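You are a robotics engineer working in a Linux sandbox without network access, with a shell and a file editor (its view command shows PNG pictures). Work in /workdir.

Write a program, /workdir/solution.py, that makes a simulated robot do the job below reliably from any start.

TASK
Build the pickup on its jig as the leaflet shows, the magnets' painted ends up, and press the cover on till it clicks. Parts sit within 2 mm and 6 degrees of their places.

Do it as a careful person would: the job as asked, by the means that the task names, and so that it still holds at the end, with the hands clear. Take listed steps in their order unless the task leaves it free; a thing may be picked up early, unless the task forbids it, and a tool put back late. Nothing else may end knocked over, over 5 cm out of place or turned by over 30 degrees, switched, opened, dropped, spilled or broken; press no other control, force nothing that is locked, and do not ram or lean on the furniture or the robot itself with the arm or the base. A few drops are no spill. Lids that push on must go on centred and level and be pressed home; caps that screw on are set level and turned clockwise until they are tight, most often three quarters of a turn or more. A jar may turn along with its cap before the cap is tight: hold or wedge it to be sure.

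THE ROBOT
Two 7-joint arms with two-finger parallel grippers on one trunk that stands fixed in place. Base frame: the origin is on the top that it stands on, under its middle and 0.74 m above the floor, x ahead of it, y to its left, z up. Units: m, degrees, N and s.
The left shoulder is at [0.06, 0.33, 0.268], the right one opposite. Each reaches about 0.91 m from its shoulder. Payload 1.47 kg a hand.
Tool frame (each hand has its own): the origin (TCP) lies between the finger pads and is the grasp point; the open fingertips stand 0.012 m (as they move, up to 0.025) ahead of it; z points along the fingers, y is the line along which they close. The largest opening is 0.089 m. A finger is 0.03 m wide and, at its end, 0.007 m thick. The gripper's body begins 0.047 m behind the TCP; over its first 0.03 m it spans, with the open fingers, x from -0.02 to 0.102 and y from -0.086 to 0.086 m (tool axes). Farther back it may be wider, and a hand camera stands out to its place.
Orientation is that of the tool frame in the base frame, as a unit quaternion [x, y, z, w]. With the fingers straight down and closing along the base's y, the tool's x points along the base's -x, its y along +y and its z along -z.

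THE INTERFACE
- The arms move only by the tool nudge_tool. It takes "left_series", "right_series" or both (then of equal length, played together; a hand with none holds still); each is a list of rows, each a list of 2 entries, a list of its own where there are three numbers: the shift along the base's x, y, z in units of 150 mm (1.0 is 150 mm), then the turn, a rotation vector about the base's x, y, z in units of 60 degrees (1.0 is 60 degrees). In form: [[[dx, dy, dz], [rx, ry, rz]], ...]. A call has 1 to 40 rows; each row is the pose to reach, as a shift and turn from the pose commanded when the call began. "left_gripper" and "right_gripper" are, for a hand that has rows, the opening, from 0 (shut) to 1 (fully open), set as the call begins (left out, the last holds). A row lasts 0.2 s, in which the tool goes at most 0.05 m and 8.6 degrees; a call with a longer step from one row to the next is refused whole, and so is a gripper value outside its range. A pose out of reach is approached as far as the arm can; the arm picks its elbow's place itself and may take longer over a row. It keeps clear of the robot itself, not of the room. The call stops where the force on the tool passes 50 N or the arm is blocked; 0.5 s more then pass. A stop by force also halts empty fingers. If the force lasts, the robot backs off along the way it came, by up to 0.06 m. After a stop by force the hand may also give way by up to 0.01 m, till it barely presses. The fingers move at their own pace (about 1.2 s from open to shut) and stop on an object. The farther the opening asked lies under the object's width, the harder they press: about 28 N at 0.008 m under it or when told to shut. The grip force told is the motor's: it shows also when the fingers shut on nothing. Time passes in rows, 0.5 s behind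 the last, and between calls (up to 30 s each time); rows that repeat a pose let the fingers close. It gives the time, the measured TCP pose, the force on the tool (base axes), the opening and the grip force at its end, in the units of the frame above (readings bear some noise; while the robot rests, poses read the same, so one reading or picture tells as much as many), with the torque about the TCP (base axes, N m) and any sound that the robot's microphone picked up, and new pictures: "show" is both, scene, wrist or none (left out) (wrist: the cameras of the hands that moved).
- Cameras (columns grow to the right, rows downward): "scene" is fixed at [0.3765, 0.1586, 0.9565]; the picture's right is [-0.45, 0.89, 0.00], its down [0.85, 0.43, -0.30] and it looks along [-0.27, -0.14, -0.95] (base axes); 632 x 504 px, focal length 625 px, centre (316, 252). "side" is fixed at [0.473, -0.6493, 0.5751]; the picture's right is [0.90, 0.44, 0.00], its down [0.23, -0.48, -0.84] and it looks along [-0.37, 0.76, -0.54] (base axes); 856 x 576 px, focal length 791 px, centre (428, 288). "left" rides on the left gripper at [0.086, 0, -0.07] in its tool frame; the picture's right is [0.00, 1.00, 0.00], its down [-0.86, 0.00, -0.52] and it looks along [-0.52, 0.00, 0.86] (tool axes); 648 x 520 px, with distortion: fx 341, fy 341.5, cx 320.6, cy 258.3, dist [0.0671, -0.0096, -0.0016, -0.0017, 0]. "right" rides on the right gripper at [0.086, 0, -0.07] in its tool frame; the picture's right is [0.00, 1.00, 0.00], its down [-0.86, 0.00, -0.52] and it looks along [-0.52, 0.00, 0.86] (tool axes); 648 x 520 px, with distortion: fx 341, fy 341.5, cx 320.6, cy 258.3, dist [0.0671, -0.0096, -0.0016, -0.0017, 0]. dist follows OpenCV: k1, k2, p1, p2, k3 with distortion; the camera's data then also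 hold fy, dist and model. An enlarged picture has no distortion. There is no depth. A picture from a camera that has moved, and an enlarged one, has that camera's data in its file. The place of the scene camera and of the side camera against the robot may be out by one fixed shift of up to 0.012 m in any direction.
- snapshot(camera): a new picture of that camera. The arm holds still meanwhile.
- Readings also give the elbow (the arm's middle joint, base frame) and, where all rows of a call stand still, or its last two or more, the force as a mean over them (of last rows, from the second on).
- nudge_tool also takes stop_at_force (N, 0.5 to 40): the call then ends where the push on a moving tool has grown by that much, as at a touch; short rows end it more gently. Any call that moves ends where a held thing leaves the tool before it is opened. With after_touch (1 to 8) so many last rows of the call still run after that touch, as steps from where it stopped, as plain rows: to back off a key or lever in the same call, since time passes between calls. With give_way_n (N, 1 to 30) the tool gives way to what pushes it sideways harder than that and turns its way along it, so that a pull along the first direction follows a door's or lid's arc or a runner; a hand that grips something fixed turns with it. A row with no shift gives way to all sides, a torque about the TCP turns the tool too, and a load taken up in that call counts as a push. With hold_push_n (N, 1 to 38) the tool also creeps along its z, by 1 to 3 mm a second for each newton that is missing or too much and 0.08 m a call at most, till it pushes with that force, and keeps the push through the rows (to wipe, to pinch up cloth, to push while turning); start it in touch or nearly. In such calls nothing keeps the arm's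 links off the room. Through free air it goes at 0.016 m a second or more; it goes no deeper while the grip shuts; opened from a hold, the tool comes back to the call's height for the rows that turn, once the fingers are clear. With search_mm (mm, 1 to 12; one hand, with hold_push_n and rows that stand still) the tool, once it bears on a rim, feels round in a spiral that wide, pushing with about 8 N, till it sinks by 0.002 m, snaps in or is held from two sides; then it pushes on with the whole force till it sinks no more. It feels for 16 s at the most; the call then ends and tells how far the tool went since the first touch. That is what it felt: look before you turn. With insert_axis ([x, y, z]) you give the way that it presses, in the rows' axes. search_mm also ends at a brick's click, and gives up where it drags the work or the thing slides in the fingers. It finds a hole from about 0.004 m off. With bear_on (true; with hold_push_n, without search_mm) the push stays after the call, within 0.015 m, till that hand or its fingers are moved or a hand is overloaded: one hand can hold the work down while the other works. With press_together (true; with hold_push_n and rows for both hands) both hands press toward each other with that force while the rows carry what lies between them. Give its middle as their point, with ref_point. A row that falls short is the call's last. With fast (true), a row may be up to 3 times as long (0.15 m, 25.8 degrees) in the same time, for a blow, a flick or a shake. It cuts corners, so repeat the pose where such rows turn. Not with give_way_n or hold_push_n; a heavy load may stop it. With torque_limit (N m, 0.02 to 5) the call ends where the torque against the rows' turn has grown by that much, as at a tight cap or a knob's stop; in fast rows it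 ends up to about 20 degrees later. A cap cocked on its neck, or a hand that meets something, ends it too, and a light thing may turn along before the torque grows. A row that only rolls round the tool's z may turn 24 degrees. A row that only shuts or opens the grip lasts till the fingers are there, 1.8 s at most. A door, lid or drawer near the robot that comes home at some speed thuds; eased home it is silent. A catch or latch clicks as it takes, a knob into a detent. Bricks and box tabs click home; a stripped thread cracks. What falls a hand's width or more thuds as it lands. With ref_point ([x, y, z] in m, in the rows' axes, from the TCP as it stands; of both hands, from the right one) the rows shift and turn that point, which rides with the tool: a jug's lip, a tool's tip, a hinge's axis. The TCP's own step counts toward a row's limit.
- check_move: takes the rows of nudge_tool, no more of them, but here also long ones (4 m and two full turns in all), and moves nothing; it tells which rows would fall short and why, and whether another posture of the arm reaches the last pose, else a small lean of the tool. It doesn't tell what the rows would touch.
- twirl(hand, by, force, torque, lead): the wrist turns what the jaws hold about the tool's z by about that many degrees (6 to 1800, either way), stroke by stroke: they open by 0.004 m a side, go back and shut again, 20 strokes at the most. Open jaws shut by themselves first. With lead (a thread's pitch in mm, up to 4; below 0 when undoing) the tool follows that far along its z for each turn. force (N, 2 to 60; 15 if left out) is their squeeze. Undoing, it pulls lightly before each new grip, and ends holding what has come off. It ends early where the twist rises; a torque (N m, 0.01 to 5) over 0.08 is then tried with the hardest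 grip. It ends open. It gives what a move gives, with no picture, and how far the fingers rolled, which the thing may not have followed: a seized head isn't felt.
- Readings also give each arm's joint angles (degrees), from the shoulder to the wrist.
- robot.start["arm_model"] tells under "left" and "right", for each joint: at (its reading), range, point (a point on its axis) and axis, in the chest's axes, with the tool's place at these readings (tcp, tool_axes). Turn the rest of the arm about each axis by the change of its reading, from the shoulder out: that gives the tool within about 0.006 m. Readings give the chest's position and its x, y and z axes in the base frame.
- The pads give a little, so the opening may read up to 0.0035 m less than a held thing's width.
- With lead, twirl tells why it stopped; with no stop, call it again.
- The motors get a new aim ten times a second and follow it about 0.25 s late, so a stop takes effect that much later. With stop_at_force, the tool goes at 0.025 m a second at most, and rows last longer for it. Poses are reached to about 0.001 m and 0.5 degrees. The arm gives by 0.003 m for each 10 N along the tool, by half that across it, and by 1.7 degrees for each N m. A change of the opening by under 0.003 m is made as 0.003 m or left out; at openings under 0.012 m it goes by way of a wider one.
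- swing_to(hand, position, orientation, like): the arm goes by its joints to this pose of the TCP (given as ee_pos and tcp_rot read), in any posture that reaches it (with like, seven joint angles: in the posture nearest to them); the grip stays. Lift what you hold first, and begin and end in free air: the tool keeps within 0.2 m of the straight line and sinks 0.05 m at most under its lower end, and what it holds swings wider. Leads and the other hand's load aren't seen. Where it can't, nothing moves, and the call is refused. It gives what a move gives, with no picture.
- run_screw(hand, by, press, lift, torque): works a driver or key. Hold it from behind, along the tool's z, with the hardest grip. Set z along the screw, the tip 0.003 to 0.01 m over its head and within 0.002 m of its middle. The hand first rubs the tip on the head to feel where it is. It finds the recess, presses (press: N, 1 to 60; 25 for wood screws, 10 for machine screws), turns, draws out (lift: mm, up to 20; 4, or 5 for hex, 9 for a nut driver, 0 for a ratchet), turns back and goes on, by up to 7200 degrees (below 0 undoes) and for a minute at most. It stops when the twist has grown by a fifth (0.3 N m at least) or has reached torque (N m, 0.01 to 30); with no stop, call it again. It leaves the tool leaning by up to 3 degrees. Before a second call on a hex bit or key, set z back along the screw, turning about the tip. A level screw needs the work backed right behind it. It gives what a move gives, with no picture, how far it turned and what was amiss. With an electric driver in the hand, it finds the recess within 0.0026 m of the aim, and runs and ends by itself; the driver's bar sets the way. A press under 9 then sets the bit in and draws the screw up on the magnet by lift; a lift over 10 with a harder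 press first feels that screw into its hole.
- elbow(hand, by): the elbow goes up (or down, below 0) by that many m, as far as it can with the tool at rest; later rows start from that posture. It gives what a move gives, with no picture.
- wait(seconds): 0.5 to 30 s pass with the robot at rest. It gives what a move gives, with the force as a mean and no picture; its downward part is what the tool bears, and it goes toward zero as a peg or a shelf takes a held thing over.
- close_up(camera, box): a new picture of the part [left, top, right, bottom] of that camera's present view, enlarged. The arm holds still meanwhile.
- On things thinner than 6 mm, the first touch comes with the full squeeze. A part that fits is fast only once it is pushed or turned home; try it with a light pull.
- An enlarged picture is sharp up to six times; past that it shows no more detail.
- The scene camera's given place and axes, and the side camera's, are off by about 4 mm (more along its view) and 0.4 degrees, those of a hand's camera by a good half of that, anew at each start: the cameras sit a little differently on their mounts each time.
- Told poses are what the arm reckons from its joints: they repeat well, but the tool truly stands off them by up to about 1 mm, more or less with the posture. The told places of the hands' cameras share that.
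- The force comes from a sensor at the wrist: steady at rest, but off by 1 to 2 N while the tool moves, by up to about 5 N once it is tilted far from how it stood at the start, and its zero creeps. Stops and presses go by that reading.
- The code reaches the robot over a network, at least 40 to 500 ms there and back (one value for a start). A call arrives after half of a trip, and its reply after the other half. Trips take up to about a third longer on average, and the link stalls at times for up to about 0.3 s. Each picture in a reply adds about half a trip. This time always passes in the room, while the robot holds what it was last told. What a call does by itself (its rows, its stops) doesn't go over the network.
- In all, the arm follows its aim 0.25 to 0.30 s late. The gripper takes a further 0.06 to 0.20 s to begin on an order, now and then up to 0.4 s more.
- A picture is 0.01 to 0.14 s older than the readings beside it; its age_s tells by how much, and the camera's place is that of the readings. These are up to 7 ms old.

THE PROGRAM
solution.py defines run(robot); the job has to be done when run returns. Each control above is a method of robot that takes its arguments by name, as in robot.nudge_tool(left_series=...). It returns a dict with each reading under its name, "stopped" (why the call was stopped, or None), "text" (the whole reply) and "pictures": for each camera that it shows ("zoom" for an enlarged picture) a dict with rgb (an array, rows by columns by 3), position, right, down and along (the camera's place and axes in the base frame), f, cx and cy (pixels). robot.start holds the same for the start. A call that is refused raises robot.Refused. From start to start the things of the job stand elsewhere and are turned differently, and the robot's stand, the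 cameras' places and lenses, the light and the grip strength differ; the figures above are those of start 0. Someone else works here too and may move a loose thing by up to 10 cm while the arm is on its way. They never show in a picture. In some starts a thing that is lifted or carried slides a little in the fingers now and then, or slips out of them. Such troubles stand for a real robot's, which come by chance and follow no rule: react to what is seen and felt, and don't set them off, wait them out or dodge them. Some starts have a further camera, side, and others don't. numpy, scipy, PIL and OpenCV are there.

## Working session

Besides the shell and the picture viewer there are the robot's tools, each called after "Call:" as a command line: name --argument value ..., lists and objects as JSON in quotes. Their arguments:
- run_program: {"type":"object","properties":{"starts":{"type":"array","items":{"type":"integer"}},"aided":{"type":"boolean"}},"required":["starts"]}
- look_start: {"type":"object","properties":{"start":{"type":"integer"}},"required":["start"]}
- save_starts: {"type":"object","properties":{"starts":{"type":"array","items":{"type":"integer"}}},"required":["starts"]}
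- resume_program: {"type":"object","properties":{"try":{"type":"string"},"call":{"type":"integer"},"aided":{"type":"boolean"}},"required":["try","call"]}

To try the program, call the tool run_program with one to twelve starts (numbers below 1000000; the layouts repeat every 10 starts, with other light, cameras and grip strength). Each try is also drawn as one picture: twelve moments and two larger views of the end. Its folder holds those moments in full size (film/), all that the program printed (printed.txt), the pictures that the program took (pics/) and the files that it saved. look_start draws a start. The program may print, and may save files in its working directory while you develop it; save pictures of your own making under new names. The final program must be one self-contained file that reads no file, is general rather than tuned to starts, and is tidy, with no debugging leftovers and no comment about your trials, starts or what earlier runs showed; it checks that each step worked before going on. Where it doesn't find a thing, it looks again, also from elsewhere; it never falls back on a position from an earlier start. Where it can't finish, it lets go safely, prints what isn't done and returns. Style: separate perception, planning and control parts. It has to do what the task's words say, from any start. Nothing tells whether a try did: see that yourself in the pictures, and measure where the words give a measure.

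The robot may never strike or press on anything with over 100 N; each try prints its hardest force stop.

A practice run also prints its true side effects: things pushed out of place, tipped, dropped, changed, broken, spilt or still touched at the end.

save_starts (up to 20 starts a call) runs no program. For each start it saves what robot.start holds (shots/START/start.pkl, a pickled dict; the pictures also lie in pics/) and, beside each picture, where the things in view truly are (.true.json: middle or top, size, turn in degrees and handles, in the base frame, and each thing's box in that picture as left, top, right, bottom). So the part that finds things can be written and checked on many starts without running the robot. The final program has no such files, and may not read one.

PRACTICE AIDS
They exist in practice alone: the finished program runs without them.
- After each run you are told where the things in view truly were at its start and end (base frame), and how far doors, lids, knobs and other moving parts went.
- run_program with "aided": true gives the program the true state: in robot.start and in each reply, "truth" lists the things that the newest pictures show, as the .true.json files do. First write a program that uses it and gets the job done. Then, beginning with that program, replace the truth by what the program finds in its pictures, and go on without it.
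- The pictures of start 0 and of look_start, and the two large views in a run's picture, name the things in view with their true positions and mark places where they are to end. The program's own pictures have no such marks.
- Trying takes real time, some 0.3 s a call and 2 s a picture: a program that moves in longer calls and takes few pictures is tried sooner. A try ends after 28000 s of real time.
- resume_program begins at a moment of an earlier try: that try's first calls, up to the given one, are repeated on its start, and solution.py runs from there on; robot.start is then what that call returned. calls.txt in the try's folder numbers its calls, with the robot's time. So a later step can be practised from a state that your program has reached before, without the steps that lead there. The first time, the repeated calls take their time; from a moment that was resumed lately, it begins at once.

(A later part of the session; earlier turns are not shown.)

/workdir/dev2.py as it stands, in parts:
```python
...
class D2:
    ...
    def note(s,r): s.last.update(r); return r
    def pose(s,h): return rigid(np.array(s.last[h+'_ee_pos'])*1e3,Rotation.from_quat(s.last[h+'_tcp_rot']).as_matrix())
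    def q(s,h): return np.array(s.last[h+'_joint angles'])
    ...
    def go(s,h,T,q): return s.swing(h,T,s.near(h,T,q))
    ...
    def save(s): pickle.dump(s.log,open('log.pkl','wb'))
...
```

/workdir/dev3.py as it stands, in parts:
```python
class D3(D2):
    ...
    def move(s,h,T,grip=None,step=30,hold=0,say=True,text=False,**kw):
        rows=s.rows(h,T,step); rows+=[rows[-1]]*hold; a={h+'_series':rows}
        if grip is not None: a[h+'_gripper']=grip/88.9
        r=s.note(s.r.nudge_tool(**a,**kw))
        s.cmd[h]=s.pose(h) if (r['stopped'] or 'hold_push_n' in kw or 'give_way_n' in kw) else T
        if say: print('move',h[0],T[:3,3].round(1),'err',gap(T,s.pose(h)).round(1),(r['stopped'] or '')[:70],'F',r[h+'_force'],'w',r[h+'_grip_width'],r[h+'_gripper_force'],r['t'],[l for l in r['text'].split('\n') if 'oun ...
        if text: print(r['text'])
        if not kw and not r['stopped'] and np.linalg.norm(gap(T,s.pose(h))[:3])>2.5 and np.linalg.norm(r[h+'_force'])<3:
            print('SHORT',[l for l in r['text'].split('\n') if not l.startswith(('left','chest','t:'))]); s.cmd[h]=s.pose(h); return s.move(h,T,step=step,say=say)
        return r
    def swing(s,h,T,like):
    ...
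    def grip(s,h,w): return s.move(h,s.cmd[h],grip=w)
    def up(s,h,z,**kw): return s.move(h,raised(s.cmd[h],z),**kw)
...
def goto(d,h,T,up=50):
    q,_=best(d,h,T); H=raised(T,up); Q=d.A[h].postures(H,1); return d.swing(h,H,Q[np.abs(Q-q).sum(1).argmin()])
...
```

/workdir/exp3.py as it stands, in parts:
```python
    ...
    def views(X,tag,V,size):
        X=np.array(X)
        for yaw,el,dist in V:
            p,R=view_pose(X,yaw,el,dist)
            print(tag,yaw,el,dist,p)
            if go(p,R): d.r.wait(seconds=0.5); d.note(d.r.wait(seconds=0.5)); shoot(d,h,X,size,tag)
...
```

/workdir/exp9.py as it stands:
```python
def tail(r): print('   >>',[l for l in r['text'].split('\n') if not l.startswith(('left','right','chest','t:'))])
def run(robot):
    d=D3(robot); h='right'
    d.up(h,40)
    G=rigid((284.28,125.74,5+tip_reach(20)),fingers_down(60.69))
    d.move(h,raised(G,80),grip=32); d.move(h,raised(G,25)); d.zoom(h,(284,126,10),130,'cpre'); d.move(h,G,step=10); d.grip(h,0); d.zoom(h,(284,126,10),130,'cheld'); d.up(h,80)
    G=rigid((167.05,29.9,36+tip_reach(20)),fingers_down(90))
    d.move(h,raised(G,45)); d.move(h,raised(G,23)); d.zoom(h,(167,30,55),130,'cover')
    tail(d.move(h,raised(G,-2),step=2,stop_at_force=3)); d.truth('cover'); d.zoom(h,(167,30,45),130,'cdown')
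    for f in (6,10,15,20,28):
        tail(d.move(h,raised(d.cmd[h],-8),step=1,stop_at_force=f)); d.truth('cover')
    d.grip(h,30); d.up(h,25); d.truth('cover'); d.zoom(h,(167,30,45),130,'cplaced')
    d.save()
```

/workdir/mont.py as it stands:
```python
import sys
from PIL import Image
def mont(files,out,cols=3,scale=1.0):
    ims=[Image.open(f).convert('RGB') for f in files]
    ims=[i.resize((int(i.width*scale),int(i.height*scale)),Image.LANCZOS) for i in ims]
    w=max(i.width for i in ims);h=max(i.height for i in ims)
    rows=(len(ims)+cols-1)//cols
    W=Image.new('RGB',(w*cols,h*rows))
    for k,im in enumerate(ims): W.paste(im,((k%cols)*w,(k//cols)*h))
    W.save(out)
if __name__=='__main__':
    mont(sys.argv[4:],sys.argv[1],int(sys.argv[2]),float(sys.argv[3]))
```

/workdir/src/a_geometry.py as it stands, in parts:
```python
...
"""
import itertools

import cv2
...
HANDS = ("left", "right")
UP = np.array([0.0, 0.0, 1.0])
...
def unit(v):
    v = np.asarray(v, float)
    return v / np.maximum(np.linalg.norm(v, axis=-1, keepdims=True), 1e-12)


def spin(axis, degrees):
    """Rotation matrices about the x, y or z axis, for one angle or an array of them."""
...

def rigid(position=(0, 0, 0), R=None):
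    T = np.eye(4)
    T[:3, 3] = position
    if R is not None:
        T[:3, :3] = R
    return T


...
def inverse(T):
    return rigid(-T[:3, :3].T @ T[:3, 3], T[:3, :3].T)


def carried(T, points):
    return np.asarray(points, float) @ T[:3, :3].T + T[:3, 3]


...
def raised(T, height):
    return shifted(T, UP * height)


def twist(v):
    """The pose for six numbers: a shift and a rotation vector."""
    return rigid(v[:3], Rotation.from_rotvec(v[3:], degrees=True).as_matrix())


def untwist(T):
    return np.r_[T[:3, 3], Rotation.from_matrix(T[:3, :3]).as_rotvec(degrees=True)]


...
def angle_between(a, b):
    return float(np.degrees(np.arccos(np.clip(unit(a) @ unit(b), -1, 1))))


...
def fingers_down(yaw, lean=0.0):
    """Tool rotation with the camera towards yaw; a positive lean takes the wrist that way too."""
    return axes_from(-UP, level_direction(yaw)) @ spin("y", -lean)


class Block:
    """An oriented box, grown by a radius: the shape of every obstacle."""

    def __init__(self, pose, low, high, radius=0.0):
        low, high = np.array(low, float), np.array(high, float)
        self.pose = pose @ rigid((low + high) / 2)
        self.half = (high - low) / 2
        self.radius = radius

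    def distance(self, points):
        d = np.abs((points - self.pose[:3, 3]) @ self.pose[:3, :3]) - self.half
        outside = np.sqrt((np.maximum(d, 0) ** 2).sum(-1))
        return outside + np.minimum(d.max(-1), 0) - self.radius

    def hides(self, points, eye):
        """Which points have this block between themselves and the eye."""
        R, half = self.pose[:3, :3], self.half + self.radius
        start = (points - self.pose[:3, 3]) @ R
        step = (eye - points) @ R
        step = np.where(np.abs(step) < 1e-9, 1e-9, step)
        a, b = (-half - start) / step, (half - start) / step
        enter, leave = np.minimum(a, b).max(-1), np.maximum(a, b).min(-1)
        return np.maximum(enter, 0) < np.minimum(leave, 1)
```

View /workdir/pics/a.png

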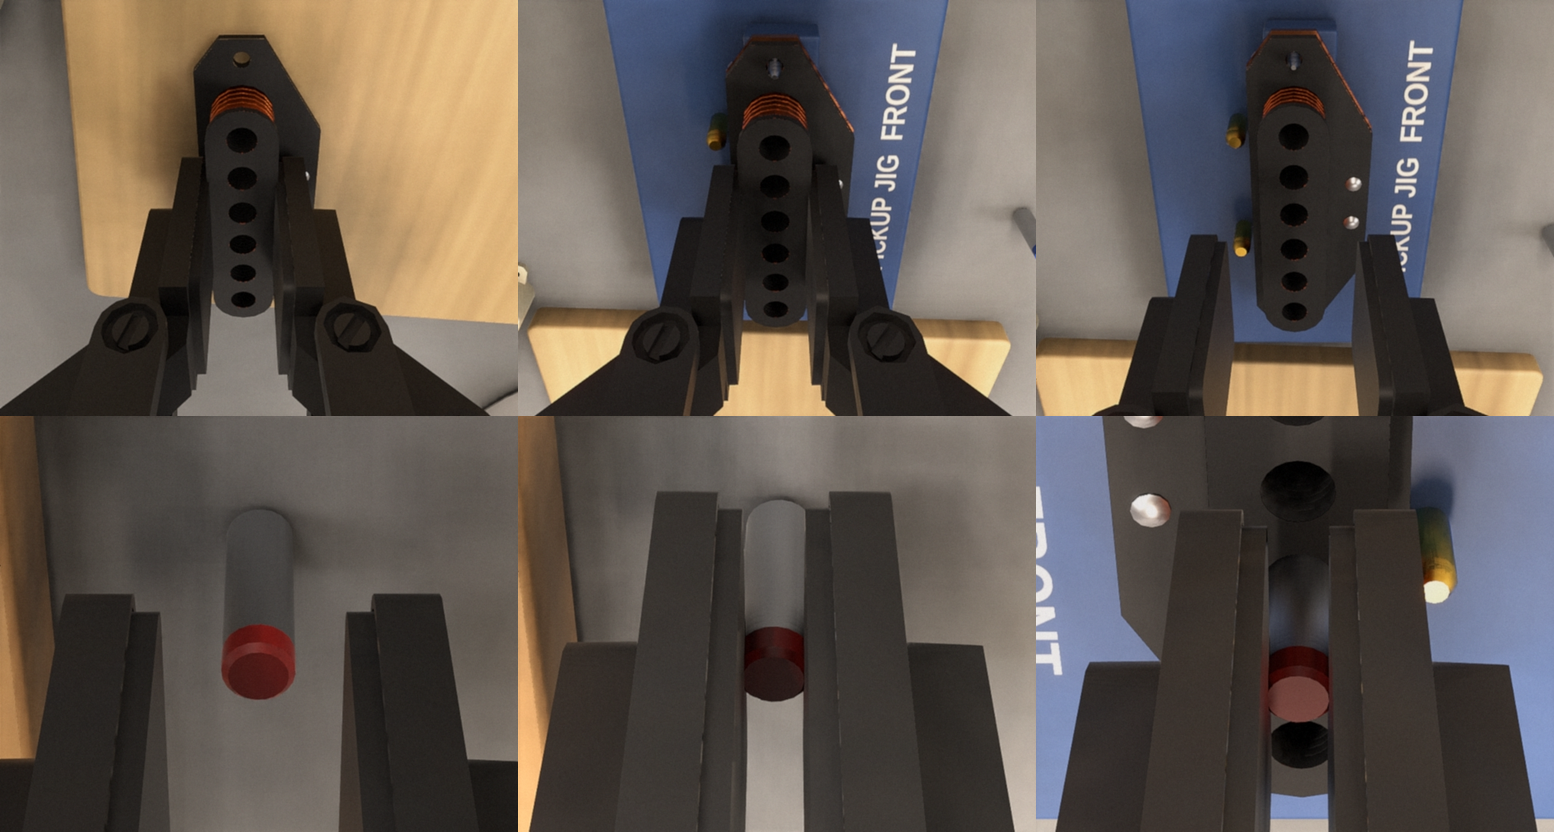

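```bash
cd /workdir; python3 - <<'E'
s=open('dev3.py').read()
s=s.replace("""print('SHORT',[l for l in r['text'].split('\\n') if not l.startswith(('left','chest','t:'))]); s.cmd[h]=s.pose(h); return s.move(h,T,step=step,say=say)""","""raise SystemExit('SHORT'+str([l for l in r['text'].split('\\n') if 'reach' in l]))""")
open('dev3.py','w').write(s)
s=open('exp9.py').read()
s=s.replace("    d.up(h,40)\n","    d.up(h,40)\n    d.go('left',rigid((250,520,400),fingers_down(45)),[0,-20,0,140,0,70,0])\n")
s=s.replace("d.move(h,raised(G,80),grip=32);","goto(d,h,G,80); d.grip(h,32);")
open('exp9.py','w').write(s)
E
rm pics/a.png; cat src/a_geometry.py src/d_arm.py dev2.py dev3.py exp9.py > solution.py
```

```text
(no output)
```

Call:
resume_program --try "011_start14" --call 95 --aided true

```text
start 14: the program crashed; ended at 166 s after 27 calls; force stops 0; side effects: none; picture: runs/014_start14/film.png
truly, at the start (base frame, m): copper base plate middle [0.108, 0.179, 0.018], turned -92.0 degrees; wound bobbin middle [0.172, 0.177, 0.017], turned -92.0 degrees; blue-tipped pole magnet middle [0.082, 0.063, 0.01], turned 96.0 degrees; blue-tipped pole magnet middle [0.177, -0.192, 0.02], turned 90.0 degrees; red-tipped pole magnet middle [0.223, -0.13, 0.011], turned 86.0 degrees; red-tipped pole magnet middle [0.142, -0.16, 0.011], turned -116.0 degrees; blue-tipped pole magnet middle [0.212, -0.185, 0.01], turned 80.0 degrees; blue-tipped pole magnet middle [0.22, -0.225, 0.01], turned -120.0 degrees; pickup cover middle [0.284, 0.126, 0.007], turned -119.0 degrees; pickup leaflet middle [0.483, 0.055, 0.133], turned -94.0 degrees; magnet rack middle [0.177, -0.18, 0.009], turned -90.0 degrees; pickup parts board middle [0.171, 0.177, 0.009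], turned -92.0 degrees; pickup jig middle [0.167, 0.03, 0.019], turned -90.0 degrees; yellow patch lead middle [0.403, -0.516, 0.003]; blue patch lead middle [0.321, -0.516, 0.003]
truly, at the end (base frame, m): copper base plate middle [0.163, 0.029, 0.028], turned -90.0 degrees; wound bobbin middle [0.163, 0.03, 0.037], turned -90.0 degrees; blue-tipped pole magnet middle [0.082, 0.063, 0.01], turned 96.0 degrees; red-tipped pole magnet middle [0.167, 0.025, 0.04], turned 73.0 degrees; red-tipped pole magnet middle [0.142, -0.16, 0.011], turned -116.0 degrees; blue-tipped pole magnet middle [0.212, -0.185, 0.01], turned 80.0 degrees; blue-tipped pole magnet middle [0.22, -0.225, 0.01], turned -120.0 degrees; pickup cover middle [0.167, 0.03, 0.039], turned -90.0 degrees; pickup jig middle [0.167, 0.03, 0.019], turned -90.0 degrees; pickup parts board middle [0.173, 0.178, 0.009], turned -93.0 degrees; magnet rack middle [0.177, -0.18, 0.009], turned -90.0 degrees; pickup leaflet middle [0.483, 0.055, 0.133], turned -94.0 degrees; carton middle [0.247, 0.66, 0.009], turned 0.0 degrees
0.1]  F [0.6, 0.1, 6.4] w 0.0195 28.0 140.6 [] {}
move r [284.3 125.7 110. ] err [-0.2  0.4 -0.1  0.1 -0.1  0.1]  F [-0.1, -0.3, -0.5] w 0.0195 27.7 142.6 [] {}
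move r [167.   29.9 106. ] err [-0.2 -0.2  0.5  0.2 -0.  -0.2]  F [-0.2, -0.2, -0.3] w 0.0195 28.1 144.7 [] {}
move r [167.   29.9  84. ] err [0.3 0.6 0.2 0.  0.2 0.2]  F [0.2, -0.7, -0.1] w 0.0195 27.5 145.8 [] {}
move r [167.   29.9  59. ] err [ 0.2  1.  12.9  0.   0.2  0.2] stopped in row 9 (right hand): the force on the tool changed by as muc F [0.1, 0.1, 0.5] w 0.0195 27.8 148.8 [] {}
   >> ["stopped in row 9 (right hand): the force on the tool changed by as much as was asked; the commanded pose now lies on the row's line, as far along as the tool got"]
   T pickup cover [0.167, 0.029, 0.045] -90.0 0 [0.038, 0.052]
move r [167.3  30.9  63.9] err [ 0.2  0.7  3.2  0.2 -0.2 -0. ] stopped in row 8 (right hand): the force on the tool changed by as muc F [0.1, 2.5, 0.3] w 0.0195 27.6 152.3 [] {}
   >> ["stopped in row 8 (right hand): the force on the tool changed by as much as was asked; the commanded pose now lies on the row's line, as far along as the tool got"]
   T pickup cover [0.167, 0.03, 0.04] -90.0 0 [0.033, 0.047]
move r [167.5  31.6  59.1] err [0. 0. 8. 0. 0. 0.] stopped in row 6 (right hand): the force on the tool changed by as muc F [-0.1, 2.7, 0.5] w 0.0195 27.5 154.8 [] {}
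   >> ["stopped in row 6 (right hand): the force on the tool changed by as much as was asked; the commanded pose now lies on the row's line, as far along as the tool got"]
   T pickup cover [0.167, 0.03, 0.04] -90.0 0 [0.033, 0.047]
move r [167.5  31.6  59.1] err [0.1 0.  8.  0.1 0.1 0. ] stopped in row 8 (right hand): the force on the tool changed by as muc F [-0.2, 2.3, 1.1] w 0.0195 27.3 157.7 [] {}
   >> ["stopped in row 8 (right hand): the force on the tool changed by as much as was asked; the commanded pose now lies on the row's line, as far along as the tool got"]
   T pickup cover [0.167, 0.03, 0.04] -90.0 0 [0.033, 0.047]
move r [167.6  31.6  59.1] err [ 0.2  0.3  6.8 -0.2 -0.  -0.1]  F [-1.9, -2.5, 16.5] w 0.0195 28.7 160.7 [] {}
   >> ['heard: snap']
   T pickup cover [0.167, 0.03, 0.039] -90.0 0 [0.031, 0.046]
move r [167.6  31.6  51.1] err [ 0.1  0.8 12.8  0.1 -0.1 -0. ]  F [-4.0, -8.1, 29.9] w 0.0195 28.3 163.7 [] {}
   >> []
   T pickup cover [0.167, 0.03, 0.039] -90.0 0 [0.031, 0.046]
move r [167.6  31.6  51.1] err [ 0.1  1.2 12.8  0.1 -0.1 -0. ]  F [0.0, -0.5, -0.3] w 0.0297 0.1 166.2 [] {}
SHORT[]
```

```bash
cd /workdir; cut -c1-200 runs/014_start14/printed.txt | head -16; R=runs/014_start14/pics; python3 mont.py pics/a.png 3 0.8 $(ls $R/*zoom.png | tail -5)
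```

```text
move r [167.6  23.8 138.8] err [ 0.  -0.8  0.5  0.   0.   0. ]  F [-0.4, -0.1, -0.3] w 0.0119 0.1 126.3 [] {}
swing left [250. 520. 400.] err [ 0.2   0.2  -0.4   0.11  0.04  0.13] None [-41. -38.  -2. 121.  -2.  97.   2.] [-39. -38.  -4. 122.  -2.  96.   3.] 130.5 4.7
  best right [ 64.  25.  -0. 120.   0.  35.   3.] 137.0 61.0
swing right [284.28 125.74 109.99] err [ 0.42  0.26  0.81  0.26  0.02 -0.02] None [ 64.  16.  -0. 118.   0.  47.   3.] [ 60.  16.   4. 118.  -1.  46.   4.] 134.4 4.7
move r [284.3 125.7 110. ] err [0.2 0.4 0.5 0.2 0.1 0.1]  F [0.0, -0.1, -0.3] w 0.032 0.1 135.9 [] {}
move r [284.3 125.7  55. ] err [ 0.6  0.3 -0.3  0.1  0.2  0.1]  F [0.2, 0.1, 0.0] w 0.032 0.1 137.2 [] {}
move r [284.3 125.7  30. ] err [0.7 1.5 3.8 0.4 0.2 0.2]  F [-1.0, -2.3, 7.5] w 0.032 0.7 139.2 [] {}
move r [284.3 125.7  30. ] err [1.2 2.5 4.3 0.1 0.1 0.1]  F [0.6, 0.1, 6.4] w 0.0195 28.0 140.6 [] {}
move r [284.3 125.7 110. ] err [-0.2  0.4 -0.1  0.1 -0.1  0.1]  F [-0.1, -0.3, -0.5] w 0.0195 27.7 142.6 [] {}
move r [167.   29.9 106. ] err [-0.2 -0.2  0.5  0.2 -0.  -0.2]  F [-0.2, -0.2, -0.3] w 0.0195 28.1 144.7 [] {}
move r [167.   29.9  84. ] err [0.3 0.6 0.2 0.  0.2 0.2]  F [0.2, -0.7, -0.1] w 0.0195 27.5 145.8 [] {}
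move r [167.   29.9  59. ] err [ 0.2  1.  12.9  0.   0.2  0.2] stopped in row 9 (right hand): the force on the tool changed by as muc F [0.1, 0.1, 0.5] w 0.0195 27.8 148.8 [] {}
   >> ["stopped in row 9 (right hand): the force on the tool changed by as much as was asked; the commanded pose now lies on the row's line, as far along as the tool got"]
   T pickup cover [0.167, 0.029, 0.045] -90.0 0 [0.038, 0.052]
move r [167.3  30.9  63.9] err [ 0.2  0.7  3.2  0.2 -0.2 -0. ] stopped in row 8 (right hand): the force on the tool changed by as muc F [0.1, 2.5, 0.3] w 0.0195 27.6 152.3 [] {}
   >> ["stopped in row 8 (right hand): the force on the tool changed by as much as was asked; the commanded pose now lies on the row's line, as far along as the tool got"]
```

View /workdir/pics/a.png

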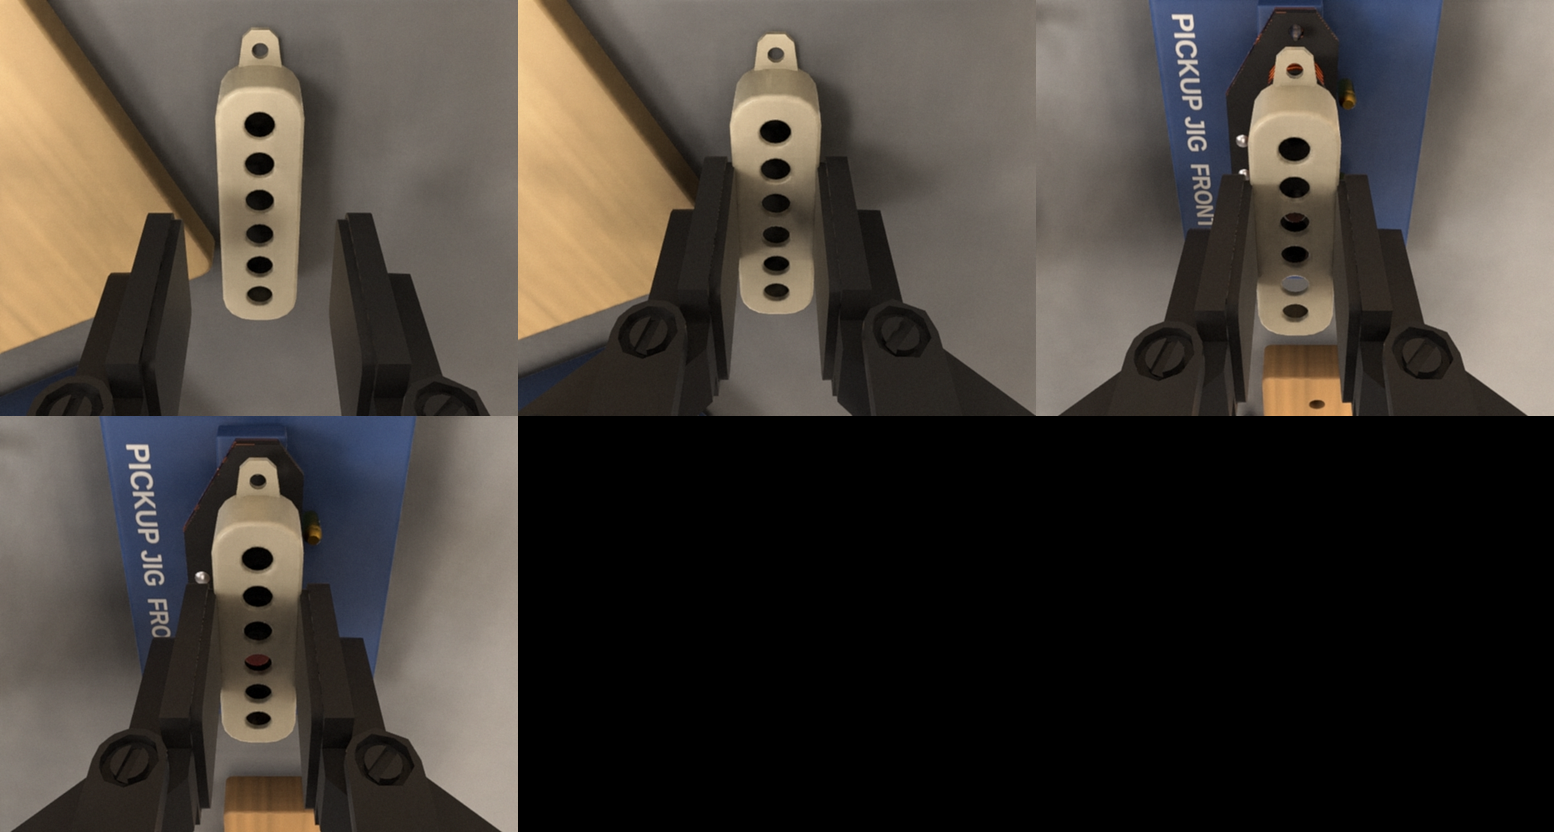

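```bash
cd /workdir; python3 - <<'E'
s=open('src/a_geometry.py').read()
s=s[:s.index('class Block:')]
s=s.replace("import itertools\n","import heapq\nimport itertools\nfrom dataclasses import dataclass, field\n")
s+='''def rectangle(length, width, x=0.0, y=0.0):
    return np.array([[-1, -1], [1, -1], [1, 1], [-1, 1]]) * [length / 2, width / 2] + [x, y]


def circle(radius, x=0.0, y=0.0, corners=16):
    return radius * spin("z", np.arange(corners) * 360 / corners)[:, :2, 0] + [x, y]


def rounded(length, width, radius):
    """Outline of a rectangle with round corners."""
    arcs = [centre + radius * spin("z", start + np.linspace(4, 86, 5))[:, :2, 0]
            for centre, start in zip(rectangle(length - 2 * radius, width - 2 * radius), (180, 270, 0, 90))]
    return np.vstack(arcs)


def wall_normals(outline):
    sides = np.roll(outline, -1, 0) - outline
    return unit(sides[:, ::-1] * [1, -1])


class Solid:
    """A convex prism: an anticlockwise outline, from one height to another in a frame of its own."""

    def __init__(self, outline, low, high, pose=np.eye(4)):
        self.outline, self.low, self.high, self.pose = outline, low, high, pose
        self.normals = wall_normals(outline)
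        self.offsets = (self.normals * outline).sum(1)

    def placed(self, T):
        return Solid(self.outline, self.low, self.high, T @ self.pose)

    def distance(self, points):
        p = carried(inverse(self.pose), points)
        aside = (p[..., :2] @ self.normals.T - self.offsets).max(-1)
        above = np.maximum(p[..., 2] - self.high, self.low - p[..., 2])
        return np.hypot(np.maximum(aside, 0), np.maximum(above, 0)) + np.minimum(np.maximum(aside, above), 0)

    def hides(self, points, eye, grown=-0.3):
        """Which points have this solid between themselves and the eye."""
        planes = np.vstack([np.c_[self.normals, np.zeros(len(self.normals))], UP, -UP]) @ self.pose[:3, :3].T
        room = np.r_[self.offsets, self.high, -self.low] + grown - (points - self.pose[:3, 3]) @ planes.T
        rate = (eye - points) @ planes.T
        crossing = room / np.where(np.abs(rate) < 1e-9, 1e-9, rate)
        return np.where(rate < 0, crossing, 0).max(-1) < np.where(rate >= 0, crossing, 1).min(-1)
'''
open('src/a_geometry.py','w').write(s)
E
cat > /tmp/v.py <<'E'
import pickle,numpy as np
L=pickle.load(open('/workdir/runs/005_start14/log.pkl','rb'))
for i in (16,17,18,19,20,21): print(i,L[i]['tag'],L[i]['cam'],L[i]['width'],L[i]['f'])
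from PIL import Image
Image.fromarray(np.hstack([L[i]['rgb'] for i in (18,19,21)])).save('/workdir/pics/a.png')
E
python3 /tmp/v.py
```

```text
16 mag right {'left': 0.0888, 'right': 0.0888} 2048.3
17 mag right {'left': 0.0888, 'right': 0.0888} 2049.9
18 hand left {'left': 0.0888, 'right': 0.0} 341.0
19 fingside left {'left': 0.0888, 'right': 0.0} 1436.2
20 hand left {'left': 0.0888, 'right': 0.0} 341.0
21 fingside left {'left': 0.0888, 'right': 0.0} 2049.9
```

View /workdir/pics/a.png

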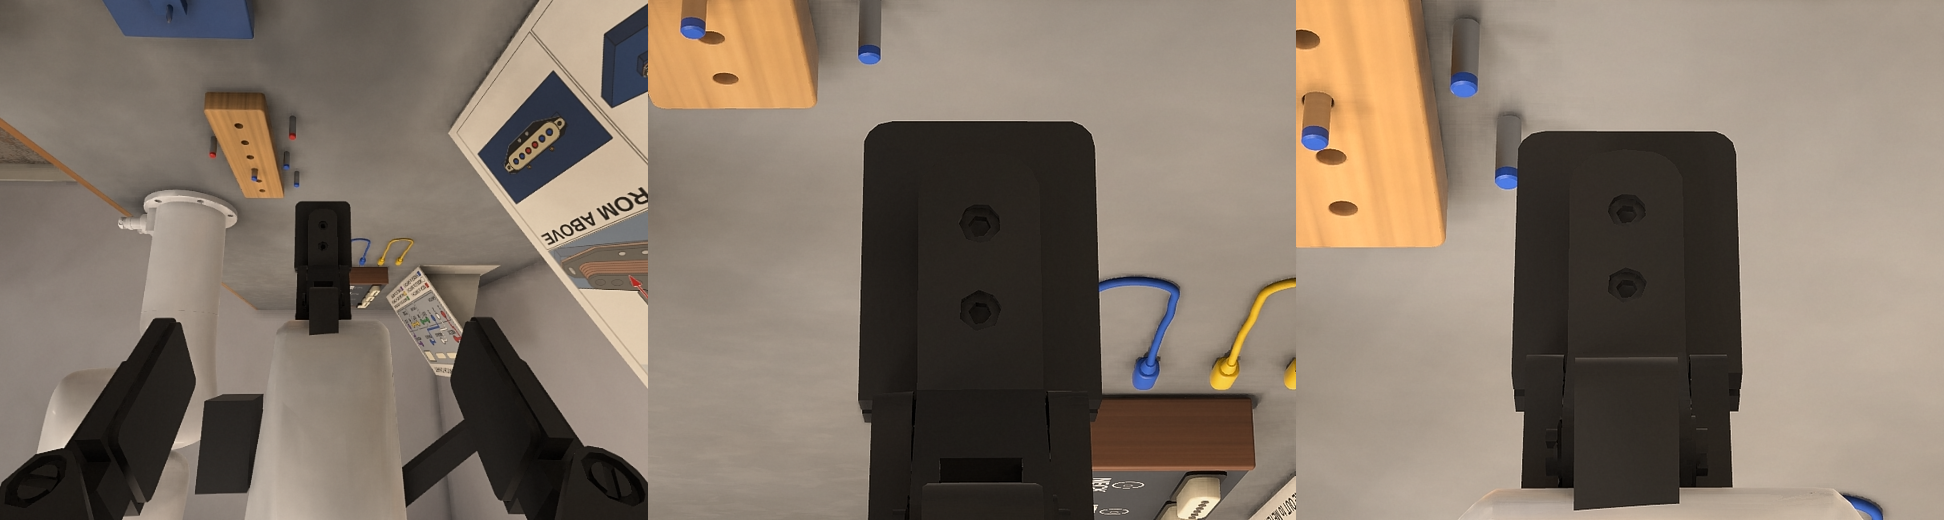

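```bash
cd /workdir; python3 - <<'E'
import pickle,numpy as np
exec(open('src/a_geometry.py').read().replace('from dataclasses','#'))
np.set_printoptions(precision=2,suppress=True,linewidth=170)
for i in (0,1,5,12,17):
    S=pickle.load(open(f'shots/{i}/start.pkl','rb'))
    for h in HANDS:
        p=S['pictures'][h]; T=rigid(np.array(S[h+'_ee_pos'])*1e3,Rotation.from_quat(S[h+'_tcp_rot']).as_matrix())
        C=rigid(p['position']*1e3,np.column_stack([p['right'],p['down'],p['along']])); print(i,h,untwist(inverse(T)@C),p['f'],p['cx'],p['cy'],p['rgb'].shape,p['dist'][:2], S[h+'_ee_pos'])
E
cat > src/b_models.py <<'E'


# ======================================================================================
# Models: what the things look like and how they can be held
# ======================================================================================

# Directions in log-colour space in which a thing differs from what lies round it.
ANY, BRIGHT, DARK = np.zeros(3), unit([1, 1, 1]), unit([-1, -1, -1])
BLUE, RED, WOOD = unit([-1, 0, 1]), unit([1, -1, 0]), unit([1, 0, -1])


def edge_samples(points, tangents, left_faces, right_faces, tone):
    """Rows of (point, tangent, normals of the two faces that meet there, tone).

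    A sample shows where just one of its faces looks at the camera.
    """
    return np.stack(np.broadcast_arrays(points, tangents, left_faces, right_faces, tone), 1)


def rim(outline, z, tone, spacing, kind="top"):
    """Samples round an outline: the skyline of a 'top', the near side of a 'foot', or 'all' of it."""
    sides = np.roll(outline, -1, 0) - outline
    lengths = np.linalg.norm(sides, axis=1)
    ends, count = np.cumsum(lengths), int(lengths.sum() / spacing)
    way = (np.arange(count) + 0.5) * ends[-1] / count
    i = np.searchsorted(ends, way)
    points = outline[i] + sides[i] * (1 - (ends[i] - way) / lengths[i])[:, None]
    tangents = np.c_[unit(sides[i]), np.zeros(count)]
    wall = np.cross(tangents, UP)
    faces = {"top": (UP, wall), "foot": (wall, -UP), "all": (UP, -UP)}[kind]
    return edge_samples(np.c_[points, np.full(count, z)], tangents, *faces, tone)


def flanks(outline, heights, tone):
    """Samples on the upright edges of a prism."""
    walls = np.c_[wall_normals(outline), np.zeros(len(outline))]
    return np.vstack([edge_samples(np.c_[outline, np.full(len(outline), z)], UP, np.roll(walls, 1, 0), walls, tone)
                      for z in heights])


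def hole(radius, x, z, tone, spacing=1.2, kind="top"):
    return rim(circle(radius, x, corners=32)[::-1], z, tone, spacing, kind)


def moved_edges(edges, T):
    moved = edges.copy()
    moved[:, :4] = edges[:, :4] @ T[:3, :3].T
    moved[:, 0] += T[:3, 3]
    return moved


def tip_reach(opening):
    """How far the fingertips stand ahead of the TCP."""
    return np.sqrt(55.0 ** 2 - (opening / 2 - 9) ** 2) - 30


@dataclass(eq=False)
class Grasp:
    tool: np.ndarray  # the tool's pose in the thing's frame
    cost: float


def grasp(point, width, facing=0.0, lean=0.0, offset=0.0, inset=0.0, cost=0.0):
    """The grasp that brings a point of the thing to a spot of the pads, offset from their middle, inset from their end."""
    R = fingers_down(facing, lean)
    return Grasp(rigid(point - R @ [offset, 0, tip_reach(width) - inset], R), cost)


def leaning_cost(lean):
    return 0.8 * lean if lean > 0 else -0.4 * lean


def bar_grasps(width, y, levels):
    """Grasps across a long part, with the fingertips at one of the levels."""
    return [grasp(np.array([0, y, level]), width, facing, lean, 9 * np.sign(lean), cost=8 * rank + 1.5 * leaning_cost(lean))
            for rank, level in enumerate(levels) for facing in (0, 180) for lean in (0, -12, 12, -24, 24)]


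def pin_grasps(width, top):
    """Grasps on the top of a standing pin."""
    grasps = [grasp(UP * (top - 7), width, offset=offset, cost=cost)
              for offset, cost in ((0, 0), (-8, 5), (8, 5), (-11, 14), (11, 14))]
    return grasps + [grasp(UP * (top - 6.5), width, lean=lean, offset=10 * np.sign(lean), cost=5 + leaning_cost(lean))
                     for lean in (-15, 15, -27, 27, -40)]


@dataclass(eq=False)
class Shape:
    """A kind of thing. Its frame has x along its length, z up and its origin in its foot."""
    name: str
    tone: np.ndarray
    level: float  # the height of its plainest edges
    solids: list
    edges: np.ndarray
    turns: tuple = (0,)  # turns about z that leave it looking the same
    width: float = 0.0  # between the fingers
    grasps: list = field(default_factory=list)

    @property
    def height(self):
        return max(solid.high for solid in self.solids)


@dataclass(eq=False)
class Thing:
    shape: Shape
    pose: np.ndarray
    support: float = 1.0  # the share of its edges that the pictures bore out

    @property
    def solids(self):
        return [solid.placed(self.pose) for solid in self.shape.solids]

    @property
    def middle(self):
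        return carried(self.pose, UP * self.shape.height / 2)

    @property
    def tilt(self):
        return angle_between(self.pose[:3, 2], UP)


PIN_X, PIN_TOP, POLE_X = 39.1, 38.0, (np.arange(6) - 2.5) * 10.45
PEDESTAL_TOP, PLATE_THICKNESS, BOBBIN_HEIGHT, COVER_SEAT = 27.4, 1.6, 15.0, 31.3
FLANGE = np.array([[20, -19], [44, -5], [44, 5], [36, 11], [-36, 11], [-44, 5], [-44, -5], [-20, -19]], float)


def jig_shape():
    base, pedestal = rectangle(130, 80), rectangle(88, 16.5, y=-1.5)
    solids = [Solid(base, 0, 18.5), Solid(pedestal, 18.5, PEDESTAL_TOP)]
    edges = [rim(base, 18.5, BLUE, 4), rim(base, 0, BLUE, 4, "foot"), rim(pedestal, PEDESTAL_TOP, ANY, 5)]
    for s in (-1, 1):
        post, pin = circle(2, 17 * s, 14.5), circle(1.5, PIN_X * s)
        solids += [Solid(post, 18.5, 31.3), Solid(pin, PEDESTAL_TOP, PIN_TOP - 2)]
        edges += [rim(circle(1.55, 17 * s, 14.5), 31.3, WOOD, 0.6), flanks(post, np.linspace(21, 30, 8), WOOD),
                  flanks(pin, np.linspace(31, 35, 4), ANY)]
    return Shape("jig", BLUE, 18.5, solids, np.vstack(edges))


def plate_shape():
    top = PLATE_THICKNESS
    edges = [rim(FLANGE, top, RED, 1.5), rim(FLANGE, 0, RED, 1.5, "foot")]
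    edges += [hole(1.9, PIN_X * s, top, RED, 0.8) for s in (-1, 1)]
    return Shape("base plate", RED, top, [Solid(FLANGE, 0, top)], np.vstack(edges), width=30.0,
                 grasps=bar_grasps(30.0, -4, [-1.5]))


def bobbin_shape():
    top = rounded(67, 16, 7.99)
    edges = [rim(FLANGE, 2, DARK, 1.5), rim(FLANGE, 0, DARK, 1.5, "foot"), rim(top, BOBBIN_HEIGHT, DARK, 2.5)]
    edges += [hole(3.3, x, BOBBIN_HEIGHT, BRIGHT, kind="all") for x in POLE_X]
    edges += [hole(1.9, PIN_X * s, 2, ANY, 0.8) for s in (-1, 1)]
    return Shape("bobbin", DARK, 4.0, [Solid(FLANGE, 0, 2), Solid(top, 2, BOBBIN_HEIGHT)], np.vstack(edges), width=16.0,
                 grasps=bar_grasps(16.0, 0, [7, 10]))


def cover_shape():
    body = rounded(71.5, 20, 8)
    ears = np.array([[42.5, -4], [44, -2.5], [44, 2.5], [42.5, 4], [35, 5], [-35, 5], [-42.5, 4], [-44, 2.5],
                     [-44, -2.5], [-42.5, -4], [-35, -5], [35, -5]], float)
    edges = [rim(body, 13.3, BRIGHT, 2), rim(body, 0, BRIGHT, 2.5, "foot"), rim(ears, 1.5, BRIGHT, 1.2)]
    edges += [hole(3.45, x, 14, BRIGHT, 0.8) for x in POLE_X] + [hole(1.9, PIN_X * s, 1.5, BRIGHT, 0.8) for s in (-1, 1)]
    return Shape("cover", BRIGHT, 14.0, [Solid(body, 0, 14), Solid(ears, 0, 1.5)], np.vstack(edges), (0, 180), 19.7,
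                 bar_grasps(19.7, 0, [6, 9.7]))


def magnet_shape(name, tone, length):
    body, cap = circle(3.1, corners=32), circle(3.15, corners=32)
    edges = [rim(circle(2.6, corners=32), length, tone, 0.6), rim(cap, length - 2.8, tone, 0.6, "foot"),
             flanks(cap, np.linspace(length - 2.5, length - 0.8, 5), tone),
             flanks(body, np.arange(1, length - 3.5, 1.0), ANY), rim(body, 0.2, ANY, 0.9, "foot")]
    return Shape(name, tone, length - 1.4, [Solid(circle(3.1, corners=12), 0, length)], np.vstack(edges),
                 tuple(range(0, 360, 15)), 6.3, pin_grasps(6.3, length))


def slab_shape(name, length, width, height, holes=()):
    outline = rounded(length, width, 4)
    edges = [rim(outline, height - 0.5, WOOD, 3), rim(outline, 0, WOOD, 3, "foot")]
    edges += [hole(3.6, x, height, BRIGHT, 2) for x in holes]
    return Shape(name, WOOD, 0.7 * height, [Solid(outline, 0, height)], np.vstack(edges), (0, 180))


JIG, PLATE, BOBBIN, COVER = jig_shape(), plate_shape(), bobbin_shape(), cover_shape()
RED_MAGNET, BLUE_MAGNET = magnet_shape("red magnet", RED, 22.0), magnet_shape("blue magnet", BLUE, 19.0)
MAGNETS = (RED_MAGNET, BLUE_MAGNET)
RACK, BOARD = slab_shape("rack", 160, 50, 17, (np.arange(6) - 2.5) * 24), slab_shape("board", 120, 190, 9)
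E
cat > src/c_see.py <<'E'


# ======================================================================================
# Perception: pictures, and finding a shape in them
# ======================================================================================

def camera_pose(picture):
    axes = np.column_stack([picture["right"], picture["down"], picture["along"]])
    return rigid(1000 * np.array(picture["position"]), Rotation.from_matrix(axes).as_matrix())


class View:
    """An undistorted picture, the pose of its camera and the solids that block its sight."""

    def __init__(self, picture, pose, blinds=()):
        self.pose, self.eye, self.blinds = pose, pose[:3, 3], list(blinds)
        self.focal, self.centre = picture["f"], np.array([picture["cx"], picture["cy"]]) - 0.5
        self.image = cv2.GaussianBlur(np.log(picture["rgb"].astype(np.float32) + 12), (0, 0), 0.8)
        self.size = np.array(self.image.shape[1::-1])

    def project(self, points):
        p = (points - self.eye) @ self.pose[:3, :3]
        return self.centre + self.focal * p[..., :2] / np.maximum(p[..., 2:], 1.0)

    def scale(self, point):
        """Pixels to a millimetre at a point."""
        return self.focal / max((point - self.eye) @ self.pose[:3, 2], 1.0)

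    def at_height(self, points, z):
        """Where the lines of sight through the points reach a height."""
        rays = points - self.eye
        return self.eye + rays * (z - self.eye[2]) / rays[..., 2:]

    def aim(self, z):
        return self.at_height(carried(self.pose, np.r_[self.size / 2 - self.centre, self.focal]), z)

    def colours(self, pixels):
        return cv2.remap(self.image, pixels.astype(np.float32), None, cv2.INTER_LINEAR, borderMode=cv2.BORDER_REPLICATE)

    def frames(self, points):
        pixels = self.project(points)
        return np.all((pixels > 3) & (pixels < self.size - 4), -1)

    def shows(self, points, solids=()):
        seen = self.frames(points)
        for solid in self.blinds:
            seen &= ~solid.hides(points, self.eye, 0.2)
        for solid in solids:
            seen &= ~solid.hides(points, self.eye)
        return seen


def facing_edges(edges, eye, solids=()):
    """The edge samples that show from a point, with tangents that have the thing on their left."""
    left, right = ((edges[:, k] * (eye - edges[:, 0])).sum(1) > 0 for k in (2, 3))
    edges = edges.copy()
    edges[right, 1] *= -1
    edges = edges[left != right]
    for solid in solids:
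        edges = edges[~solid.hides(edges[:, 0], eye)]
    return edges


def find_edges(view, edges, reach):
    """Looks across each edge sample, so many pixels either way, for the likeliest step in colour.

    Gives the pixels found, the directions searched and the strength of each step.
    """
    pixels = view.project(edges[:, 0])
    along = unit(view.project(edges[:, 0] + 0.1 * edges[:, 1]) - pixels)
    inward = along[:, ::-1] * [1, -1]
    steps = np.arange(-np.ceil(reach) - 2, np.ceil(reach) + 2.5)
    lines = pixels[:, None] + steps[:, None] * inward[:, None]
    profile = np.mean([view.colours(lines + k * along[:, None]) for k in (-1.5, 0, 1.5)], 0)
    change = profile[:, 2:] - profile[:, :-2]
    plain, toned = np.linalg.norm(change, axis=2), np.einsum("nsc,nc->ns", change, edges[:, 4])
    strength = np.where(edges[:, 4].any(1)[:, None], np.maximum(toned + 0.3 * plain, 0.3 * plain), plain)
    before, peak, after = strength[:, :-2], strength[:, 1:-1], strength[:, 2:]
    merit = np.sqrt(peak) * ((peak >= before) & (peak >= after)) * np.exp(-0.7 * (steps[2:-2] / reach) ** 2)
    best = np.arange(len(edges)), merit.argmax(1)
    fraction = 0.5 * (before - after)[best] / np.minimum((before - 2 * peak + after)[best], -1e-6)
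    offsets = steps[2:-2][best[1]] + np.clip(fraction, -0.5, 0.5)
    return pixels + offsets[:, None] * inward, inward, np.where(merit[best] > 0, peak[best], 0)


def fit(thing, views, spread, reach=2.0, others=()):
    """The thing, moved so that its edges lie on those in the views.

    spread: how far it may be from where it is believed to be, along and about its own axes.
    """
    change, support = np.zeros(6), 0.0
    for stage in (reach, 0.6 * reach, 0.3 * reach + 0.2, 0.5, 0.4):
        now = Thing(thing.shape, thing.pose @ twist(change))
        edges, matches, expected = moved_edges(thing.shape.edges, now.pose), [], 0
        for view in views:
            shown = facing_edges(edges, view.eye, now.solids)
            expected += len(shown)
            shown = shown[view.shows(shown[:, 0], others)]
            if len(shown):
                scale = view.scale(now.middle)
                pixels, inward, strength = find_edges(view, shown, max(2.0, stage * scale))
                matches.append((view, carried(inverse(now.pose), shown[:, 0]), pixels, inward, strength, min(scale, 4.0)))
        if not matches:
            return Thing(thing.shape, thing.pose, 0.0)

        def misses(c):
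            T = thing.pose @ twist(c)
            return np.concatenate([((v.project(carried(T, p)) - u) * n).sum(1) / s for v, p, u, n, _, s in matches])

        trust = np.clip(np.concatenate([m[4] for m in matches]) / 0.04 - 0.5, 0, 1)
        for _ in range(3):
            miss = misses(change)
            slopes = np.column_stack([(misses(change + 0.01 * e) - miss) / 0.01 for e in np.eye(6)])
            weights = trust / (1 + (miss / (0.4 * stage)) ** 2) * min(1, 80 / len(miss)) / 0.15 ** 2
            prior = np.diag(np.asarray(spread, float) ** -2.0)
            change -= np.linalg.solve(slopes.T * weights @ slopes + prior, slopes.T * weights @ miss + prior @ change)
        support = (trust * (np.abs(misses(change)) < 0.35)).sum() / max(len(trust), 0.35 * expected)
    return Thing(thing.shape, thing.pose @ twist(change), float(support))
E
cat > lib.py <<'E'
import pickle,glob,sys,time
for _f in sorted(glob.glob('/workdir/src/*.py')):
    exec(compile(open(_f).read(),_f,'exec'))
np.set_printoptions(precision=2,suppress=True,linewidth=170)
def rgb(view): return np.clip(np.exp(view.image)-12,0,255).astype('u1')[...,::-1].copy()
def draw(view,things,im=None,col=(0,255,0)):
    im=rgb(view) if im is None else im
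    for t in things:
        e=facing_edges(moved_edges(t.shape.edges,t.pose),view.eye,t.solids); e=e[view.shows(e[:,0])]
        for x in view.project(e[:,0]): cv2.circle(im,(int(x[0]*16),int(x[1]*16)),14,col,-1,cv2.LINE_AA,4)
    return im
def sheet(ims,cols=3,scale=0.8,out='/workdir/pics/a.png'):
    ims=[cv2.resize(i,None,fx=scale,fy=scale,interpolation=cv2.INTER_AREA) for i in ims]
    h=max(i.shape[0] for i in ims); w=max(i.shape[1] for i in ims); ims=[np.pad(i,((0,h-i.shape[0]),(0,w-i.shape[1]),(0,0))) for i in ims]
    while len(ims)%cols: ims.append(ims[0]*0)
    cv2.imwrite(out,np.vstack([np.hstack(ims[i:i+cols]) for i in range(0,len(ims),cols)]))
CAM=rigid((85.5,0,-70.2),Rotation.from_matrix([[0,-0.8563,-0.5165],[1,0,0],[0,-0.5165,0.8563]]).as_matrix())
E
python3 - <<'E'
exec(open('/workdir/lib.py').read())
HE=twist(np.array([0.74,-0.12,-3.72,0.12,-0.18,-0.03]))
L=[p for r in ('009','010') for p in pickle.load(open(f'/workdir/runs/{r}_start14/log.pkl','rb'))]
print([(i,p['tag'],p['w'],p['f']) for i,p in enumerate(L)])
ims=[]
for i in (0,17):
    p=L[i]; v=View(p,CAM@HE); im=cv2.resize((255*(rgb(v)/255)**0.55).astype('u1'),None,fx=1.5,fy=1.5); w=p['w']/2; t=tip_reach(p['w'])
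    def ln(a,b,c): a,b=v.project(np.array([a,b],float))*1.5; cv2.line(im,tuple(a.astype(int)),tuple(b.astype(int)),c,1)
    for s in(-1,1):
        ln((16,s*(w+7),t-4),(16,s*(w+7),t-40),(0,255,0)); ln((-15,s*w,t-4),(-15,s*w,t-35),(0,0,255)); ln((-11,s*w,t),(11,s*w,t),(255,0,0)); ln((15,s*(w+2),t-1),(15,s*(w+7),t-1),(0,255,255)); ln((8.5,s*(w+12),t-10),(8.5,s*(w+12),t-30),(255,0,255))
    ims.append(im)
sheet(ims,2,1)
E
```

```text
0 left [ 86.1   -0.7  -71.1  -24.37 -24.44  87.64] 341.0 320.6 258.3 (520, 648, 3) [ 0.07 -0.01] [0.4178, 0.1992, 0.3028]
0 right [ 85.14  -0.44 -70.23 -24.4  -24.51  87.63] 341.0 320.6 258.3 (520, 648, 3) [ 0.07 -0.01] [0.4349, -0.1571, 0.2465]
1 left [ 85.74   0.6  -71.03 -24.55 -24.4   87.61] 341.0 320.6 258.3 (520, 648, 3) [ 0.07 -0.01] [0.388, -0.0484, 0.3338]
1 right [ 86.     0.   -70.2  -24.5  -24.43  87.63] 341.0 320.6 258.3 (520, 648, 3) [ 0.07 -0.01] [0.0685, -0.7304, 0.2624]
5 left [ 84.8    0.4  -71.2  -24.37 -24.33  87.72] 341.0 320.6 258.3 (520, 648, 3) [ 0.07 -0.01] [0.4621, -0.019, 0.2973]
5 right [ 85.74   0.31 -70.33 -24.37 -24.29  87.68] 341.0 320.6 258.3 (520, 648, 3) [ 0.07 -0.01] [0.1867, -0.7094, 0.3475]
12 left [ 84.9    0.   -71.1  -24.45 -24.37  87.57] 341.0 320.6 258.3 (520, 648, 3) [ 0.07 -0.01] [0.4376, 0.151, 0.2624]
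12 right [ 85.5    0.47 -69.9  -24.41 -24.43  87.68] 341.0 320.6 258.3 (520, 648, 3) [ 0.07 -0.01] [0.4007, -0.231, 0.3127]
17 left [ 84.8   -0.03 -71.2  -24.48 -24.5   87.68] 341.0 320.6 258.3 (520, 648, 3) [ 0.07 -0.01] [0.3871, 0.0586, 0.3172]
17 right [ 85.66   0.26 -70.37 -24.49 -24.48  87.59] 341.0 320.6 258.3 (520, 648, 3) [ 0.07 -0.01] [0.3643, -0.2853, 0.3326]
[(0, 'pre', 42.2, 730.7), (1, 'held', 30.0, 626.6), (2, 'lift', 30.0, 624.5), (3, 'over', 30.0, 665.9), (4, 'down', 30.0, 622.4), (5, 'down2', 30.0, 614.4), (6, 'placed', 38.0, 739.6), (7, 'held', 0.0, 618.5), (8, 'lift', 0.0, 623.9), (9, 'over', 0.0, 641.0), (10, 'down', 0.0, 625.4), (11, 'placed', 26.1, 748.7), (12, 'bpre', 30.0, 745.4), (13, 'bheld', 15.8, 622.3), (14, 'bover', 15.8, 638.6), (15, 'bdown', 15.8, 630.2), (16, 'bplaced', 26.1, 754.7), (17, 'mpre', 13.899999999999999, 1994.5), (18, 'mheld', 6.3, 1815.2), (19, 'mover', 6.3, 1935.2), (20, 'mover2', 6.3, 742.8), (21, 'mdown', 6.3, 1829.4)]
```

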